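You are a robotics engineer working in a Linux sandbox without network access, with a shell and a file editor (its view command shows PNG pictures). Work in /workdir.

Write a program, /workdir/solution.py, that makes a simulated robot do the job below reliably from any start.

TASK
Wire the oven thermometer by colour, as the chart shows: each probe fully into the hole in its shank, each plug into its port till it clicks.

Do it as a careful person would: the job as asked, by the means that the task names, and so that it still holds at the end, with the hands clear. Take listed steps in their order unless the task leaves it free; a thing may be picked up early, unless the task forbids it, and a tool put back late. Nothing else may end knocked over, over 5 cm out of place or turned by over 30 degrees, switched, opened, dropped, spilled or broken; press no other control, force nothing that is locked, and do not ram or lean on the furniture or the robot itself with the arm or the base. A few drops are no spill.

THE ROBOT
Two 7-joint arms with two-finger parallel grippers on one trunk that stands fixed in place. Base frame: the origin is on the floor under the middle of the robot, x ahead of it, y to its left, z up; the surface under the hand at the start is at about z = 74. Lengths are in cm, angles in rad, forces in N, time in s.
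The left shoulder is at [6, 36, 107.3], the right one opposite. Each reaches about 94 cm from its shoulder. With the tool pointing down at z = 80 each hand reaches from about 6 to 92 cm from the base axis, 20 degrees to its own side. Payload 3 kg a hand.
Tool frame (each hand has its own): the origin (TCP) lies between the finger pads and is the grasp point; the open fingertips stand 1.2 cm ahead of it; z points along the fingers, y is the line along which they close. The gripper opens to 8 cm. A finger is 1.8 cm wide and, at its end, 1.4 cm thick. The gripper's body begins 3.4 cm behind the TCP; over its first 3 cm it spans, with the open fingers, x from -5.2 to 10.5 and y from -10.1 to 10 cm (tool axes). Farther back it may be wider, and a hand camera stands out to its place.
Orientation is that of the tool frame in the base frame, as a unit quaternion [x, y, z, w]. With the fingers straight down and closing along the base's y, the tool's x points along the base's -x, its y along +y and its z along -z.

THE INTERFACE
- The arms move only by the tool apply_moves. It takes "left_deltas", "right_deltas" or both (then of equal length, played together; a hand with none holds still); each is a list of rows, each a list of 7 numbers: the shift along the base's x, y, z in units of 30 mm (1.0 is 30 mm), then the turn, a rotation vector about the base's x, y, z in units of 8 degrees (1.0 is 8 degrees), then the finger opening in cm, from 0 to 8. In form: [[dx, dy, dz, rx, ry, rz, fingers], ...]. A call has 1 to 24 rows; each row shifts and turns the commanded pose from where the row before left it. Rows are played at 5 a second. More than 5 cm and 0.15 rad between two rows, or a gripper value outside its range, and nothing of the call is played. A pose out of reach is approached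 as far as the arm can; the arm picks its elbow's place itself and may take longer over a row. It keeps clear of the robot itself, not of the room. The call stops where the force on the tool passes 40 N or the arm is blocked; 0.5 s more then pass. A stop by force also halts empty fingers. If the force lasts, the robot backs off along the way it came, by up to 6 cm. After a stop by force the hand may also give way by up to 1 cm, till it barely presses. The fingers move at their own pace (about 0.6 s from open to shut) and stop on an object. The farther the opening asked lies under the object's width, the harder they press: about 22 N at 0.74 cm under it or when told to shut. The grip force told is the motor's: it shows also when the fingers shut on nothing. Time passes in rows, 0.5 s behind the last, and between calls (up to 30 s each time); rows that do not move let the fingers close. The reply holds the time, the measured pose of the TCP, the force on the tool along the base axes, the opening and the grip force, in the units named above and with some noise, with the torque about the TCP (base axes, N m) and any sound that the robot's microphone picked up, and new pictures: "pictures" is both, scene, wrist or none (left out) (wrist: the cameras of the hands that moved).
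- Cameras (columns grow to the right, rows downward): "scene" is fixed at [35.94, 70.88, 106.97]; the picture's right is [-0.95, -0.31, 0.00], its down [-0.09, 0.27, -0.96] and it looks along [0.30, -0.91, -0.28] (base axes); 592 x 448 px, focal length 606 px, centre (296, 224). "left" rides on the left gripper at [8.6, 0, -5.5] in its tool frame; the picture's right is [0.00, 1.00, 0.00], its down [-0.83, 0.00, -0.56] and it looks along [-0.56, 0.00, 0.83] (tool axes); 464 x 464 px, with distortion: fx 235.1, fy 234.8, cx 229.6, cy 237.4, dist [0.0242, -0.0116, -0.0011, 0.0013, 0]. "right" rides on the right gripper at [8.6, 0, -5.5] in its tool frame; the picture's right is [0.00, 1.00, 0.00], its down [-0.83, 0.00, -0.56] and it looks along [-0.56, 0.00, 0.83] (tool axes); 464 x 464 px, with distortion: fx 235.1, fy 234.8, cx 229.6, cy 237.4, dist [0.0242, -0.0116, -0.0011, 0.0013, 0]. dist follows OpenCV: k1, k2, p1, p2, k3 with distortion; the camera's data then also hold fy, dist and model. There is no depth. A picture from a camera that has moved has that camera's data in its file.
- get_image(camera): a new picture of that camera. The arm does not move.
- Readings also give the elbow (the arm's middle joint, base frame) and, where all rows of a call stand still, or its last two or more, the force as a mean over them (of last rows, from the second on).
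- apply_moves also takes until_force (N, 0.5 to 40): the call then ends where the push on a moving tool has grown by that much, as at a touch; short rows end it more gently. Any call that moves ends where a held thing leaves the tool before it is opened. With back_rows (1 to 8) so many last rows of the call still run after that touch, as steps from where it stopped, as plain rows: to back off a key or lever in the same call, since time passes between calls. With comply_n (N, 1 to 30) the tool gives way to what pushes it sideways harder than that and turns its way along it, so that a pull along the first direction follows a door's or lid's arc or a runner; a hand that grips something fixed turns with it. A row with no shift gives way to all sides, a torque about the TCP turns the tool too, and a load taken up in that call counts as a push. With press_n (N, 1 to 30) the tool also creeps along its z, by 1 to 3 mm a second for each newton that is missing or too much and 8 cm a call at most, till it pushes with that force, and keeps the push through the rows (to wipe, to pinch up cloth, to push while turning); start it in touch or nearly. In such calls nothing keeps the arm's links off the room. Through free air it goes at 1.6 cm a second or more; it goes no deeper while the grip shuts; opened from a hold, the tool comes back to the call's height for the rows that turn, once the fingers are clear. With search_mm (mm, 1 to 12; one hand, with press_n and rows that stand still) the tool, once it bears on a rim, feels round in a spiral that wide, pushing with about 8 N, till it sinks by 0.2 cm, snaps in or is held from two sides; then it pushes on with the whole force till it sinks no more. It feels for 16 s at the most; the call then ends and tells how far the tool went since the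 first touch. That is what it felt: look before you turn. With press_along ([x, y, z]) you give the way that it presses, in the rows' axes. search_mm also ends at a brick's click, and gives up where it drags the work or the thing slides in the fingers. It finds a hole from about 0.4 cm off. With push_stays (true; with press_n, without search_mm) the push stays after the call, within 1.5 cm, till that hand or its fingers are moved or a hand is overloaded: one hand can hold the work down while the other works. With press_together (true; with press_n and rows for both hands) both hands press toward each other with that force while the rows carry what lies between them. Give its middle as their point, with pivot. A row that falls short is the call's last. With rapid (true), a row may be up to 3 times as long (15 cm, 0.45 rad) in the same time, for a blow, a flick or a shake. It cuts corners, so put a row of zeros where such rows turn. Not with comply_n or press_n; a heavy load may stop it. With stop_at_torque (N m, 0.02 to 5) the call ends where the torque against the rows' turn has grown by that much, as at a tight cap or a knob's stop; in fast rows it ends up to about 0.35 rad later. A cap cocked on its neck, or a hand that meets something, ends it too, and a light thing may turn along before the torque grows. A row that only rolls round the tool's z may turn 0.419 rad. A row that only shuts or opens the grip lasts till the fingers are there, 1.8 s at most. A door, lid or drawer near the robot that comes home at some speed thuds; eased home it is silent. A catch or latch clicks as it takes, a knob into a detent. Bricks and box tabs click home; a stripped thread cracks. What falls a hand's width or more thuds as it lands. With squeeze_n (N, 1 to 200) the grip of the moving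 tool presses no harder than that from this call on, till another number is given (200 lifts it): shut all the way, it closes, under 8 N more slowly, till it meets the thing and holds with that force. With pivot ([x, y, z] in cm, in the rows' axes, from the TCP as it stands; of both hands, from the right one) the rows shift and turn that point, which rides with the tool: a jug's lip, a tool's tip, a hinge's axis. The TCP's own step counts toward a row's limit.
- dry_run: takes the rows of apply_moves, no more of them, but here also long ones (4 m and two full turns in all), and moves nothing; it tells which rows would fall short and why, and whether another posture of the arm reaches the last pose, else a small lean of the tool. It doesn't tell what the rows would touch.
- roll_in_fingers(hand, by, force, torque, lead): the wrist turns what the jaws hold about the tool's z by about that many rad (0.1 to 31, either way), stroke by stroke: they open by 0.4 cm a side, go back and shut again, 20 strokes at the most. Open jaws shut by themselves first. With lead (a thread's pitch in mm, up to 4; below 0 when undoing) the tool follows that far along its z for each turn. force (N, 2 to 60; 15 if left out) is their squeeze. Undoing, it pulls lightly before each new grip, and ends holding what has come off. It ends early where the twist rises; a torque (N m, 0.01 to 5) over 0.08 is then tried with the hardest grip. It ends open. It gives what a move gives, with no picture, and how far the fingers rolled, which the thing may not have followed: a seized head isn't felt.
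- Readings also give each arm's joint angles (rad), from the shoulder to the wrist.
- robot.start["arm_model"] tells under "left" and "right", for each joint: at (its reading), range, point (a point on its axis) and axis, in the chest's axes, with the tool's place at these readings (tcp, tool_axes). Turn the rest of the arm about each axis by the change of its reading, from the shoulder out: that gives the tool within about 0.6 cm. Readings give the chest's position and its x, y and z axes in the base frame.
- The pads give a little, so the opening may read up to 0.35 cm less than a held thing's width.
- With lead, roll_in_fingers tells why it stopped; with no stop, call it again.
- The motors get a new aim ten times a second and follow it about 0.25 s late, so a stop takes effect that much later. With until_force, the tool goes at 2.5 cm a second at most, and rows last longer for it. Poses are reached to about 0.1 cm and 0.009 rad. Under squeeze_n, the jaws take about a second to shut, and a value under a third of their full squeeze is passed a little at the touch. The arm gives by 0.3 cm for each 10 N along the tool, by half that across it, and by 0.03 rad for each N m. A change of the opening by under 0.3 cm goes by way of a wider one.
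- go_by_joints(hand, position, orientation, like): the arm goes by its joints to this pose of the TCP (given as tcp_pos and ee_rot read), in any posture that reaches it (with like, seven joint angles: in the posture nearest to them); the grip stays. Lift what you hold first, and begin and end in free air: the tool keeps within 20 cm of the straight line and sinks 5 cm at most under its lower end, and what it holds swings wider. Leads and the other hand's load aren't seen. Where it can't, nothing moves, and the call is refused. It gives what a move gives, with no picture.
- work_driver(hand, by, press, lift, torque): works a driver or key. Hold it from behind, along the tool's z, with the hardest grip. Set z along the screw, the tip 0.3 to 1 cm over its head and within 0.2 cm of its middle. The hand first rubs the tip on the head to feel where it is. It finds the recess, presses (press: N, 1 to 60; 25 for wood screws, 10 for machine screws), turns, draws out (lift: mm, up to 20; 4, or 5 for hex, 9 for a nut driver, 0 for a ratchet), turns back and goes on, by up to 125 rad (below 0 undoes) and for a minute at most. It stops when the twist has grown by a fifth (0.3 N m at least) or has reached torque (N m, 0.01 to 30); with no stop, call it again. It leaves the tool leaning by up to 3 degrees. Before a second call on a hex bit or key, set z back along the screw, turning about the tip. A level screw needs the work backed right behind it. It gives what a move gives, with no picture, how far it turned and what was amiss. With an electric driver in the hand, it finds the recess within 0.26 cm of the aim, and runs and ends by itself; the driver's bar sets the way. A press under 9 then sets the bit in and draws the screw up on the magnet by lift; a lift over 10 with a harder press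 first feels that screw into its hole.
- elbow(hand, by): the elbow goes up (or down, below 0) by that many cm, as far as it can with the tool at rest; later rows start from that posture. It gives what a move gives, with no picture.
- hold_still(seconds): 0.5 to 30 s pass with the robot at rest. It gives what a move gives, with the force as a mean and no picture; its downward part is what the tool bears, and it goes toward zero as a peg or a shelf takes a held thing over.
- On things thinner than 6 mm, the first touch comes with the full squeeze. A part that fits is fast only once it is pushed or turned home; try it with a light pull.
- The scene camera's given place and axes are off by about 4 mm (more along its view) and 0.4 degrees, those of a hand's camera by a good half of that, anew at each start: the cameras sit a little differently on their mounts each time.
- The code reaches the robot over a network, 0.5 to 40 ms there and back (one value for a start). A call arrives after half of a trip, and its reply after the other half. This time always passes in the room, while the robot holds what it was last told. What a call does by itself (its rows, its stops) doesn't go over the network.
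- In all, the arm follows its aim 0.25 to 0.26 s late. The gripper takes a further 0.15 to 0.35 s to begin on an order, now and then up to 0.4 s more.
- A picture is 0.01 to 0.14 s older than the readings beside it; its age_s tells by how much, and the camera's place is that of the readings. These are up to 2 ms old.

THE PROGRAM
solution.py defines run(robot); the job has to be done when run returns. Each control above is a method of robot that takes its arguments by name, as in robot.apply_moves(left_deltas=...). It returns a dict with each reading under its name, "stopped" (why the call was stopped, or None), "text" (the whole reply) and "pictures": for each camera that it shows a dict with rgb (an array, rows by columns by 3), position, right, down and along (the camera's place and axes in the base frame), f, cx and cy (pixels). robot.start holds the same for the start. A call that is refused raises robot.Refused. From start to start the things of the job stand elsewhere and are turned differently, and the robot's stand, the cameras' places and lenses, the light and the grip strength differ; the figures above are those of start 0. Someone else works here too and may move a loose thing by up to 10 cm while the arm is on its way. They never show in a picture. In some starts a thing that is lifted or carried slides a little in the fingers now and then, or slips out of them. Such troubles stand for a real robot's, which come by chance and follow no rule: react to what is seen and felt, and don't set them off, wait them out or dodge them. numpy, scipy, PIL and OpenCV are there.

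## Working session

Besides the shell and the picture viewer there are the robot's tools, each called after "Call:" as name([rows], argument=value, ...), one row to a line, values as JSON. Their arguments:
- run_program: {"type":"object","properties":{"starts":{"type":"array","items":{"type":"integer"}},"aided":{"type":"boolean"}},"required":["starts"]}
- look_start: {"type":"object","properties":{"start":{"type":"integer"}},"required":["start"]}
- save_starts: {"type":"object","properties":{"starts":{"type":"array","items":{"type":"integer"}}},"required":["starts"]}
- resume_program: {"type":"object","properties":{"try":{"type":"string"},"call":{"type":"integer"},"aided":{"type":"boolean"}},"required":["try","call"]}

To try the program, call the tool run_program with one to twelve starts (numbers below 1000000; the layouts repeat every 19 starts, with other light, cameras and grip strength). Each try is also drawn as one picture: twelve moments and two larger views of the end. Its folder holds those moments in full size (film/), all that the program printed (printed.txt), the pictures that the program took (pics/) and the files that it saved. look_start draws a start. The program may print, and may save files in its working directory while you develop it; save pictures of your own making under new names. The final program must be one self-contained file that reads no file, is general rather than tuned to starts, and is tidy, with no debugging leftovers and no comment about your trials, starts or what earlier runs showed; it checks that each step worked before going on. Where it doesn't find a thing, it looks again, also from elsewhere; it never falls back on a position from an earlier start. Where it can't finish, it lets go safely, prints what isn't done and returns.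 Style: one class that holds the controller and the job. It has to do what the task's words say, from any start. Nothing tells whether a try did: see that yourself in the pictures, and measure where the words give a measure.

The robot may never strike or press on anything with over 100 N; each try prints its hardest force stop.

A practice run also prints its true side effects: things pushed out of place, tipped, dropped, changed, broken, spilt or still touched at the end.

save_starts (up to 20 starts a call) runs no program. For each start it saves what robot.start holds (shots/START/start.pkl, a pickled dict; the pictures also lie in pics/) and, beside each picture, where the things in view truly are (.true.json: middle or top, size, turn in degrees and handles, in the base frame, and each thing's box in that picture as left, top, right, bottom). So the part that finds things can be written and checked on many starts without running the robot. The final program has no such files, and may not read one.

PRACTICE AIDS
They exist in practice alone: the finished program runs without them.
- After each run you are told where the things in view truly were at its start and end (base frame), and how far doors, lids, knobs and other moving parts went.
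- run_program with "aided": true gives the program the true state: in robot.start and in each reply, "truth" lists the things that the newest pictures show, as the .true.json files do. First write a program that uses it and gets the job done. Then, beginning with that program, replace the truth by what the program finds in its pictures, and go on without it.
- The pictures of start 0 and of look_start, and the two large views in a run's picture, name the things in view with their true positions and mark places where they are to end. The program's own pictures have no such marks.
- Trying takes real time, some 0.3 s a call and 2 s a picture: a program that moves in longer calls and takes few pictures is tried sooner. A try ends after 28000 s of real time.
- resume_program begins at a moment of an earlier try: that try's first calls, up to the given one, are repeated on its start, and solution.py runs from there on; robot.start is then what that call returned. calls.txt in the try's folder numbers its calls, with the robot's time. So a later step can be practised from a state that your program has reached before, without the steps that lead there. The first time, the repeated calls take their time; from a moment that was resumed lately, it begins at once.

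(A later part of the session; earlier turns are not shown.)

```bash
cd /workdir && ls && wc -l src/* tools/*
```

```text
__pycache__
pics
runs
shots
solution.py
src
start0
tools
view
    81 src/a_head.py
   375 src/b_vision.py
    57 src/c_calib.py
  1048 src/d_job.py
    50 tools/base.py
    28 tools/brief.py
     5 tools/build.sh
    11 tools/crops.py
    66 tools/dev.py
    22 tools/geo.py
    25 tools/kin.py
    27 tools/lib.py
    15 tools/montage.py
    14 tools/moved.py
    19 tools/pairs.py
    28 tools/replay.py
    25 tools/resume.py
    15 tools/top.py
  1911 total
```

```bash
cd /workdir && cat src/a_head.py src/b_vision.py
```

```text
"""Wires an oven thermometer by colour: the four probes into their shanks, then the four plugs into their ports.

Probes and plugs ("pegs") lie flat. A hand takes one leaning back by 45 degrees and sets it in leaning forward by
45 degrees, after the other hand's camera has seen from the side how it sits in the fingers. A peg that cannot be
taken so where it lies is first pinched from above and laid down in a free place.
Lengths are in cm, angles in degrees, forces in N.
"""
import itertools
from types import SimpleNamespace

import cv2
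import numpy as np
from scipy.ndimage import maximum_filter1d
from scipy.optimize import least_squares
from scipy.spatial.distance import cdist
from scipy.spatial.transform import Rotation

HANDS = ("left", "right")
SIDE = {"left": 1, "right": -1}
COLOURS = ("red", "yellow", "green", "blue")
KINDS = ("probe", "plug")
UP = np.array([0.0, 0.0, 1.0])

# A peg is placed by its shoulder (where the metal meets the grip) and by the way that its tip points.
METAL = {"probe": 3.6, "plug": 1.4}
GRIP = {"probe": 4.0, "plug": 2.6}
RELIEF = 1.0
RADIUS, METAL_RADIUS = 0.62, 0.16
CORD = 42.0

PORT_HEIGHT, PORT_PITCH, PORT_RADIUS = 3.2, 3.1, 1.17
HOLE_HEIGHT, HOLE_PITCH, HOLE_RADIUS, RING_RADIUS = 5.9, 6.8, 0.28, 0.43
TIE_HEIGHT, TIE_DISTANCE = 4.3, 6.9

# The hand camera's place and its axes (right, down, along) in the tool frame.
CAMERA_PLACE = np.array([8.6, 0.0, -5.5])
CAMERA_AXES = np.array([[0.0, -0.8274, -0.5616], [1.0, 0.0, 0.0], [0.0, -0.5616, 0.8274]])


# ---------------------------------------------------------------------------------------------------- geometry

def unit(v):
    v = np.asarray(v, float)
    return v / np.maximum(np.linalg.norm(v, axis=-1, keepdims=True), 1e-9)


def distance(a, b):
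    return float(np.linalg.norm(np.asarray(a, float) - b))


def heading(yaw):
    yaw = np.radians(yaw)
    return np.stack([np.cos(yaw), np.sin(yaw), np.zeros_like(yaw)], -1)


def yaw_of(v):
    return float(np.degrees(np.arctan2(v[1], v[0])))


def wrapped(angle):
    return (angle + 180) % 360 - 180


def trust(change, error):
    """The share of a measured change to believe, given the measurement's usual error."""
    return change ** 2 / (change ** 2 + error ** 2)


def tool_axes(yaw, tilt):
    """The tool's axes when the fingers lean by `tilt` from straight down toward the heading `yaw`."""
    ahead, sin, cos = heading(yaw), np.sin(np.radians(tilt)), np.cos(np.radians(tilt))
    x, z = -ahead * cos - UP * sin, ahead * sin - UP * cos
    return np.column_stack([x, np.cross(z, x), z])


def level_grid(middle, reach, step):
    """Points of the level square around `middle`; rows run along y and columns along x."""
    count = int(round(reach / step))
    x, y = np.meshgrid(np.arange(-count, count + 1) * step, np.arange(-count, count + 1) * step)
    return np.asarray(middle, float) + np.stack([x, y, np.zeros_like(x)], -1)


# ------------------------------------------------------------------------------------------------------ pictures

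def make_view(picture, tcp, axes, opening, mount):
    """A hand camera's picture with its geometry, how strongly each pixel shows each colour, and what the hand hides."""
    rgb = np.ascontiguousarray(picture["rgb"], np.float32)
    red, green, blue = np.moveaxis(np.log(cv2.GaussianBlur(rgb, (0, 0), 0.6) + 8), -1, 0)
    a, b = red - green, green - blue
    tints = {"red": (a - 0.7 * np.abs(b) - 0.15) / 0.85, "yellow": np.minimum(b - 1.5 * a, a + b - 0.3) / 0.7,
             "green": np.minimum(-a, b - 0.5 * a) / 0.8, "blue": (np.minimum(-a, -b) + 0.15) / 0.75}
    given = Rotation.from_matrix(np.column_stack([picture[name] for name in ("right", "down", "along")]))
    view = SimpleNamespace(
        rgb=rgb, warmth=a + b, tint={colour: np.clip(tints[colour], 0, 1) for colour in COLOURS},
        tcp=tcp, tool=axes, given=given.as_matrix(), dist=np.asarray(picture.get("dist", np.zeros(5)), float),
        focal=np.array([picture["f"], picture.get("fy", picture["f"])]), centre=np.array([picture["cx"], picture["cy"]]))
    set_mount(view, mount)
    view.seen = np.ones(rgb.shape[:2], np.float32)
    body = [(x, y, -3.4) for x in (-1.9, 2.1) for y in np.linspace(-10, 10, 9)]
    for part in (body, finger_corners(opening, -1), finger_corners(opening, 1)):
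        hide(view, tcp + np.array(part) @ axes.T)
    return view


def finger_corners(opening, side):
    return np.array([(x * wide, side * (opening / 2 + y), z) for x in (-1, 1)
                     for wide, y, z in ((1.0, -0.05, 1.3), (1.0, 1.55, 1.3), (1.3, 0.2, -3.4), (1.4, 2.9, -3.4))])


def hide(view, corners):
    cv2.fillConvexPoly(view.seen, cv2.convexHull(np.round(project(view, corners)).astype(np.int32)), 0)


def set_mount(view, mount):
    """Places the camera by its mount's error: a shift and a twist in the camera's own axes."""
    view.eye = view.tcp + view.given @ (CAMERA_PLACE @ CAMERA_AXES + mount[:3])
    view.axes = view.given @ Rotation.from_rotvec(mount[3:]).as_matrix()


def project(view, points):
    local = (points - view.eye) @ view.axes
    depth = np.maximum(local[..., 2], 0.05)
    x, y = np.clip(local[..., 0] / depth, -1.6, 1.6), np.clip(local[..., 1] / depth, -1.6, 1.6)
    k1, k2, p1, p2, k3 = view.dist
    r2 = x * x + y * y
    gain = 1 + r2 * (k1 + r2 * (k2 + r2 * k3))
    bent = [x * gain + 2 * p1 * x * y + p2 * (r2 + 2 * x * x), y * gain + p1 * (r2 + 2 * y * y) + 2 * p2 * x * y]
    return view.centre + view.focal * np.stack(bent, -1)


def sample(view, image, points):
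    """What `image`, a layer of the view, shows at these points; zero outside the picture."""
    pixels = project(view, points).astype(np.float32)
    rows = pixels.reshape(-1, pixels.shape[-2] if pixels.ndim > 1 else 1, 2)
    values = cv2.remap(image, rows, None, cv2.INTER_LINEAR, borderMode=cv2.BORDER_CONSTANT)
    return values.reshape(pixels.shape[:-1] + image.shape[2:])


def thin_tint(view, colour, near):
    """How strongly each pixel shows something of this colour that is no wider than a peg near this place."""
    size = int(1.8 * view.focal[0] / distance(view.eye, near)) | 1
    tint = np.maximum(view.tint[colour], 0.3 if colour == "blue" else 0)
    return cv2.morphologyEx(tint, cv2.MORPH_TOPHAT, np.ones((size, size), np.uint8))


def ring_filter(inner, outer, step, size):
    count = int(np.ceil(size / step))
    radius = np.hypot(*np.mgrid[-count:count + 1, -count:count + 1]) * step
    ring = ((radius >= inner) & (radius <= outer)).astype(np.float32)
    return ring / ring.sum()


def peaks(score, apart, least, most):
    """Rows and columns of the highest local maxima."""
    rows, columns = np.nonzero((score >= cv2.dilate(score, np.ones((2 * apart + 1,) * 2, np.uint8))) & (score > least))
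    found = []
    for i in np.argsort(-score[rows, columns]):
        if all(max(abs(rows[i] - r), abs(columns[i] - c)) > apart for r, c in found):
            found.append((rows[i], columns[i]))
        if len(found) == most:
            break
    return found


# ---------------------------------------------------------------------------------------------- ports and holes

def find_ports(view, table):
    """Searches the whole view for the row of four coloured discs; gives each colour's port, or None."""
    step = 0.2
    grid = level_grid([*view.eye[:2], table + PORT_HEIGHT], 42, step)
    seen = sample(view, view.seen, grid)
    kernel = ring_filter(0.7, 1.0, step, 1.7) - ring_filter(1.4, 1.7, step, 1.7)
    discs = [cv2.filter2D(sample(view, view.tint[colour], grid) * seen, -1, kernel) for colour in COLOURS]
    spots = [[(grid[cell], disc[cell]) for cell in peaks(disc, 5, 0.15, 6)] for disc in discs]
    best, ports = 0, None
    for row in itertools.product(*spots):
        places = np.array([place for place, _ in row])
        middle = places.mean(0)
        way = np.linalg.svd(places - middle)[2][0]
        ideal = middle + np.outer(np.argsort(np.argsort(places @ way)) - 1.5, way) * PORT_PITCH
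        score = sum(value for _, value in row)
        if np.abs(ideal - places).max() < 0.55 and score > best:
            best, ports = score, dict(zip(COLOURS, ideal))
    return ports


def fit_disc(view, colour, middle):
    """The middle of a port's disc from its rim, and the share of the rim that was clear."""
    outward = heading(np.arange(0, 360, 6.0))
    design = np.column_stack([outward[:, :2], np.ones(len(outward))])
    middle, radius, clear = middle.copy(), PORT_RADIUS, 0.0
    for half in (0.5, 0.36, 0.33):
        points = middle + outward[:, None] * (radius + np.linspace(-half, half, 33))[:, None]
        rgb, tint = sample(view, view.rgb, points), sample(view, view.tint[colour], points)
        inside, outside = rgb[:, :3].mean(1), rgb[:, -3:].mean(1)
        contrast = inside - outside
        share = np.einsum("ntc,nc->n", rgb - outside[:, None], contrast) / ((contrast ** 2).sum(1) + 1) / rgb.shape[1]
        rim = (2 * share - 1) * half
        usable = (tint[:, :3].mean(1) > 0.3) & (contrast.max(1) > 25) & (sample(view, view.seen, points).min(1) > 0.5)
        if usable.sum() < 15:
            return middle, 0.0
        weight = usable.astype(float)
        for _ in range(6):
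            shift = np.linalg.lstsq(design * weight[:, None], rim * weight, rcond=None)[0]
            error = rim - design @ shift
            weight = usable / (1 + (error / 0.05) ** 2)
        middle[:2] += shift[:2]
        radius = np.clip(radius + shift[2], PORT_RADIUS - 0.15, PORT_RADIUS + 0.15)
        clear = float(np.mean(usable & (np.abs(error) < 0.06)))
    return middle, clear


def hole_scores(view, middle, reach, step):
    """How well each point of a level square looks like a dark hole in a pale ring."""
    count = int(round(0.62 / step))
    radius = np.hypot(*np.mgrid[-count:count + 1, -count:count + 1]) * step
    pattern = np.select([radius < HOLE_RADIUS, radius < RING_RADIUS], [0, 1], 0.3).astype(np.float32)
    pattern = cv2.GaussianBlur(pattern, (0, 0), 0.065 / step)
    grid = level_grid(middle, reach + count * step, step)
    green = np.ascontiguousarray(sample(view, view.rgb, grid)[..., 1])
    grid = grid[count:-count, count:-count]
    return grid, cv2.matchTemplate(green, pattern, cv2.TM_CCOEFF_NORMED) * (sample(view, view.seen, grid) > 0.5)


def fit_hole(view, guess, reach):
    """The middle of the hole nearest to the guess, and how well it matches."""
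    step = 0.04
    grid, score = hole_scores(view, guess, reach, step)
    row, column = np.array(np.unravel_index(score[1:-1, 1:-1].argmax(), score[1:-1, 1:-1].shape)) + 1
    shift = [np.clip(0.5 * (low - high) / min(low - 2 * top + high, -1e-6), -1, 1) for low, top, high
             in (score[row, column - 1:column + 2], score[row - 1:row + 2, column])]
    return grid[row, column] + step * np.array([*shift, 0]), float(score[row, column])


def hole_spots(view, middle, reach):
    """Places on meat that look like holes, each with its score."""
    step = 0.08
    grid, score = hole_scores(view, middle, reach, step)
    meat = cv2.filter2D(sample(view, view.tint["red"], grid), -1, ring_filter(0.6, 1.3, step, 1.3))
    score = (score * np.clip(meat / 0.12, 0, 1)).astype(np.float32)
    return [(grid[cell], score[cell]) for cell in peaks(score, 6, 0.3, 18)]


def ties_shown(view, holes, back):
    """How plainly a tie of each colour shows on the shanks with these holes, if their bones point along `back`."""
    ties = holes + back * TIE_DISTANCE + UP * (TIE_HEIGHT - HOLE_HEIGHT)
    band = (ties[:, None, None] + np.linspace(-1.5, 1.5, 16)[:, None, None] * back
            + np.linspace(-0.8, 0.8, 7)[:, None] * np.cross(UP, back))
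    return {colour: sample(view, view.tint[colour], band).mean(2).max(1) for colour in COLOURS}


def find_holes(view, table, ports):
    """Finds the row of four holes beside the thermometer; gives each colour's hole, by its shank's tie, or None."""
    near = np.array([*np.mean(list(ports.values()), 0)[:2], table + HOLE_HEIGHT])
    spots = [spot for spot in hole_spots(view, near, 28) if distance(spot[0], near) > 6.5][:14]
    best, holes = 0, None
    for row in itertools.combinations(spots, 4):
        places = np.array([place for place, _ in row])
        middle = places.mean(0)
        way = np.linalg.svd(places - middle)[2][0]
        ideal = middle + np.outer(np.argsort(np.argsort(places @ way)) - 1.5, way) * HOLE_PITCH
        total = sum(value for _, value in row) - 0.3 * np.abs(ideal - places).max()
        if np.abs(ideal - places).max() < 1.0 and total > best:
            best, holes, across = total, places, way
    if holes is None:
        return None
    options = []
    for back in (np.cross(UP, across), np.cross(across, UP)):
        shown = ties_shown(view, holes, back)
        for order in itertools.permutations(range(4)):
            values = [shown[colour][i] for colour, i in zip(COLOURS, order)]
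            options.append((sum(values), min(values), order))
    _, weakest, order = max(options)
    return {colour: holes[i] for colour, i in zip(COLOURS, order)} if weakest > 0.2 else None


def find_moved_hole(view, colour, near, back):
    """Searches around `near` for the hole of the shank with this tie. Meat is reddish, so red ties count for less."""
    for place, score in hole_spots(view, near, 13):
        shown = [ties_shown(view, place[None], heading(yaw_of(back) + turn)) for turn in range(-24, 25, 8)]
        ties = {tie: max(one[tie][0] for one in shown) * (0.35 if tie == "red" else 1) for tie in COLOURS}
        if score > 0.55 and max(ties, key=ties.get) == colour and ties[colour] > 0.2:
            return place
    return near


# ---------------------------------------------------------------------------------------------------------- pegs

def peg_rating(view, colour, kind, shoulders, ways, margin):
    """How well each pose's outline parts the colour from its surroundings: about 1 at the best, 0 for nothing."""
    length = GRIP[kind]
    shoulders, ways = shoulders[:, None], ways[:, None]
    ray = unit(shoulders - ways * length / 2 - view.eye)
    side = unit(np.cross(ways, ray))
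    deep = np.cross(side, ways)
    lengthwise = ways / np.maximum((deep * ray).sum(-1, keepdims=True), 0.4)
    tint = view.tint[colour]

    def contrast(points, outward):
        return (sample(view, tint, points - outward * margin) - sample(view, tint, points + outward * margin)).mean(1)

    def face(end, sign, offsets):
        offsets = np.array(offsets)[:, None]
        bulge = -sign * np.sign(((end - view.eye) * ways).sum(-1, keepdims=True)) * np.sqrt(RADIUS ** 2 - offsets ** 2)
        return end + side * offsets + deep * bulge

    spine = shoulders - ways * np.linspace(0.3, length - 0.3, 6)[:, None]
    flanks = np.array([contrast(spine + sign * side * RADIUS, sign * side) for sign in (-1, 1)])
    front = contrast(face(shoulders, 1, [-0.4, -0.25, 0.25, 0.4]), lengthwise)
    rear = face(shoulders - ways * length, -1, [-0.47, 0.47])
    beyond = np.array([0.5, 0.8, 1.1])[:, None]
    relief = sample(view, tint, shoulders - ways * (length + beyond)) - sample(view, tint, shoulders + ways * beyond)
    longer = sample(view, tint, np.concatenate([shoulders - ways * (length + 1.05) + side * [[-0.33], [0.33]],
                                                shoulders + ways * 0.9 + side * [[-0.33], [0.33]]], 1))
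    return (0.22 * flanks.mean(0) + 0.28 * flanks.min(0) + 0.22 * front + 0.16 * contrast(rear, -lengthwise)
            + 0.12 * relief.mean(1) - 0.45 * longer.reshape(-1, 2, 2).min(2).sum(1))


def edge_rating(view, colour, kind, shoulders, ways, margin):
    """How sharp the picture is along each pose's flanks, of grip and metal, where the first pose's aren't hidden."""
    shoulders, ways = shoulders[:, None], ways[:, None]
    side = unit(np.cross(ways, shoulders - view.eye))
    margin = max(margin - 0.1, 0.8 * distance(shoulders[0, 0], view.eye) / view.focal[0])
    spine = shoulders - ways * np.linspace(0.15, GRIP[kind] - 0.15, 16)[:, None]
    metal = shoulders + ways * np.linspace(0.4, METAL[kind] - 0.4, 10)[:, None]

    def sharpness(points, outward):
        inner, outer = (np.sqrt(sample(view, view.rgb, points + outward * by)) for by in (-margin, margin))
        step = np.linalg.norm(inner - outer, axis=-1)
        return step / (step + 3) * (sample(view, view.seen, points[0] + outward[0] * 0.1) > 0.5)

    rating = 0
    for outward in (side, -side):
        flank = spine + outward * (RADIUS - 0.02)
        inner, outer = (sample(view, view.tint[colour], flank + outward * by) for by in (-margin - 0.1, margin + 0.15))
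        rating += (np.clip(2.5 * inner, 0, 1) * np.clip(1.3 - 2 * outer, 0, 1) * sharpness(flank, outward)).mean(1)
        rating += 0.8 * sharpness(metal + outward * METAL_RADIUS, outward).mean(1)
    return rating / 2


def refine_peg(views, peg, freedoms, spread, rate=peg_rating):
    """Moves the peg by ever smaller random steps to where the views rate it best.

    Each freedom is a pair: a shift, and a turn (rotation vector) about the middle of the grip."""
    shifts, turns = (np.array(part, float) for part in zip(*freedoms))
    chance = np.random.default_rng(0)
    half = GRIP[peg.kind] / 2
    middle, way = peg.shoulder - peg.way * half, peg.way
    for size in spread * 0.72 ** np.arange(9):
        steps = chance.normal(size=(40 * max(3, len(freedoms)), len(freedoms))) * size
        steps[0] = 0
        middles, ways = middle + steps @ shifts, Rotation.from_rotvec(steps @ turns).apply(way)
        rating = np.mean([rate(view, peg.colour, peg.kind, middles + ways * half, ways,
                               max(0.14, 0.6 * size, 0.0075 * distance(middle, view.eye))) for view in views], 0)
        top = np.argsort(-rating)[:6]
        middle, way = middles[top].mean(0), unit(ways[top].mean(0))
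    return changed(peg, shoulder=middle + way * half, way=way, rating=float(rating[top].mean()))


def fit_held(own, aside, peg):
    """Places a held peg from the holding hand's view and the other hand's view from the side."""
    still, across = np.zeros(3), own.tool[:, 1]
    deep = np.cross(across, peg.way)
    in_pads = [(deep, still), (still, across * 0.4)]
    near_side = np.sign((aside.eye - own.tcp) @ across)
    hide(aside, own.tcp + finger_corners(2 * RADIUS, near_side) @ own.tool.T)
    peg = refine_peg([own, aside], peg, [(peg.way, still), *in_pads], 0.5)
    outline = peg.rating
    peg = refine_peg([own], peg, [(peg.way, still)], 0.2)
    peg = refine_peg([own, aside], peg, [*in_pads, (across * 0.5, still), (still, deep * 0.15)], 0.13, edge_rating)
    return changed(peg, outline=outline)


def find_pegs(view, colour, height, middle, reach):
    """All that looks like a level probe or plug of this colour at this height, the best first."""
    step = 0.15
    grid = level_grid([*middle[:2], height], reach, step)
    blobs = cv2.blur(sample(view, view.tint[colour], grid) * sample(view, view.seen, grid), (7, 7))
    yaws, slides = (part.ravel() for part in np.meshgrid(np.arange(0, 360, 10.0), np.arange(-1.8, 1.9, 0.3)))
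    ways, still = heading(yaws), np.zeros(3)
    level = [((1, 0, 0), still), ((0, 1, 0), still), (still, UP * 0.5)]
    found = []
    for cell in peaks(blobs, 7, 0.35, 80):
        for kind in KINDS:
            shoulders = grid[cell] + ways * (GRIP[kind] / 2 + slides)[:, None]
            rating = peg_rating(view, colour, kind, shoulders, ways, 0.35)
            best = rating.argmax()
            if rating[best] > 0.3:
                found.append(SimpleNamespace(colour=colour, kind=kind, shoulder=shoulders[best], way=ways[best],
                                             rating=rating[best]))
    found = sorted(found, key=lambda peg: -peg.rating)[:12]
    pegs = []
    for peg in sorted((refine_peg([view], peg, level, 0.25) for peg in found), key=lambda peg: -peg.rating):
        if all(axis_distance(other, grip_middle(peg)) > 0.9 for other in pegs):
            pegs.append(peg)
    return pegs


def cord_over(view, colour, socket, reach):
    """Whether a view from above shows a cord of this colour within this reach of the socket."""
    offsets = level_grid([0, 0, 0], reach, 0.1).reshape(-1, 3)
    radius = np.linalg.norm(offsets, axis=1)
    near = socket + offsets[(radius > 0.5) & (radius < reach)]
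    return np.sum(sample(view, thin_tint(view, colour, socket), near) > 0.35) > 10


def cord_aside(view, colour, socket):
    """How far to the left of the socket the held peg's cord runs down the holding hand's picture, if near."""
    ray = unit(socket - view.eye)
    left = unit(np.cross(UP, ray))
    rises, offsets = np.arange(-1, 4.6, 0.25), np.arange(-4, 4.05, 0.1)
    tint = sample(view, view.tint[colour], socket + rises[:, None, None] * np.cross(ray, left) + offsets[:, None] * left)
    flanks = np.maximum(tint[:, :-10], tint[:, 10:])
    ridge = np.tanh(np.maximum(tint[:, 5:-5] - flanks, 0) / 0.15) * (tint[:, 5:-5] > 0.4)
    through = -ridge
    for order in (1, -1):
        total = np.zeros(ridge.shape[1])
        for row, best in zip(ridge[::order], through[::order]):
            total = row + maximum_filter1d(total, 5)
            best += total
    path = offsets[5:-5][through.argmax(1)]
    dev("trace", through.max() / len(rises), path[[0, 4, 8, 12, 16, 20]])  # DEV
    return min(path[(rises > -0.3) & (rises < 1.1)], key=abs) if through.max() > 0.73 * len(rises) else np.inf


def stands(view, colour, kind, socket):
    """Whether the view shows a peg's grip upright over the socket. From steep above, a port's disc would too."""
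    side = unit(np.cross(UP, socket - view.eye))
    heights = np.arange({"probe": 0.3, "plug": 1.7}[kind], GRIP[kind], 0.2)
    offsets = np.linspace(-0.8, 0.8, 9)[:, None, None] + np.array([-0.3, 0.3])[:, None]
    points = socket + side * offsets[..., None] + UP * heights[:, None]
    shown = (sample(view, view.tint[colour], points).min(1) > 0.3).mean(1).max()
    return shown > 0.5 and unit(view.eye - socket)[2] < 0.8


def changed(peg, **fields):
    return SimpleNamespace(**{**vars(peg), **fields})


def grip_middle(peg):
    return peg.shoulder - peg.way * GRIP[peg.kind] / 2


def tip_of(peg):
    return peg.shoulder + peg.way * METAL[peg.kind]


def tail_of(peg):
    return peg.shoulder - peg.way * (GRIP[peg.kind] + RELIEF)


def axis_distance(peg, points):
    """How far the points are from the peg's axis, taken from its tip to the end of its relief."""
    along = np.clip((points - peg.shoulder) @ peg.way, -GRIP[peg.kind] - RELIEF, METAL[peg.kind])
    return np.linalg.norm(points - peg.shoulder - along[..., None] * peg.way, axis=-1)
```

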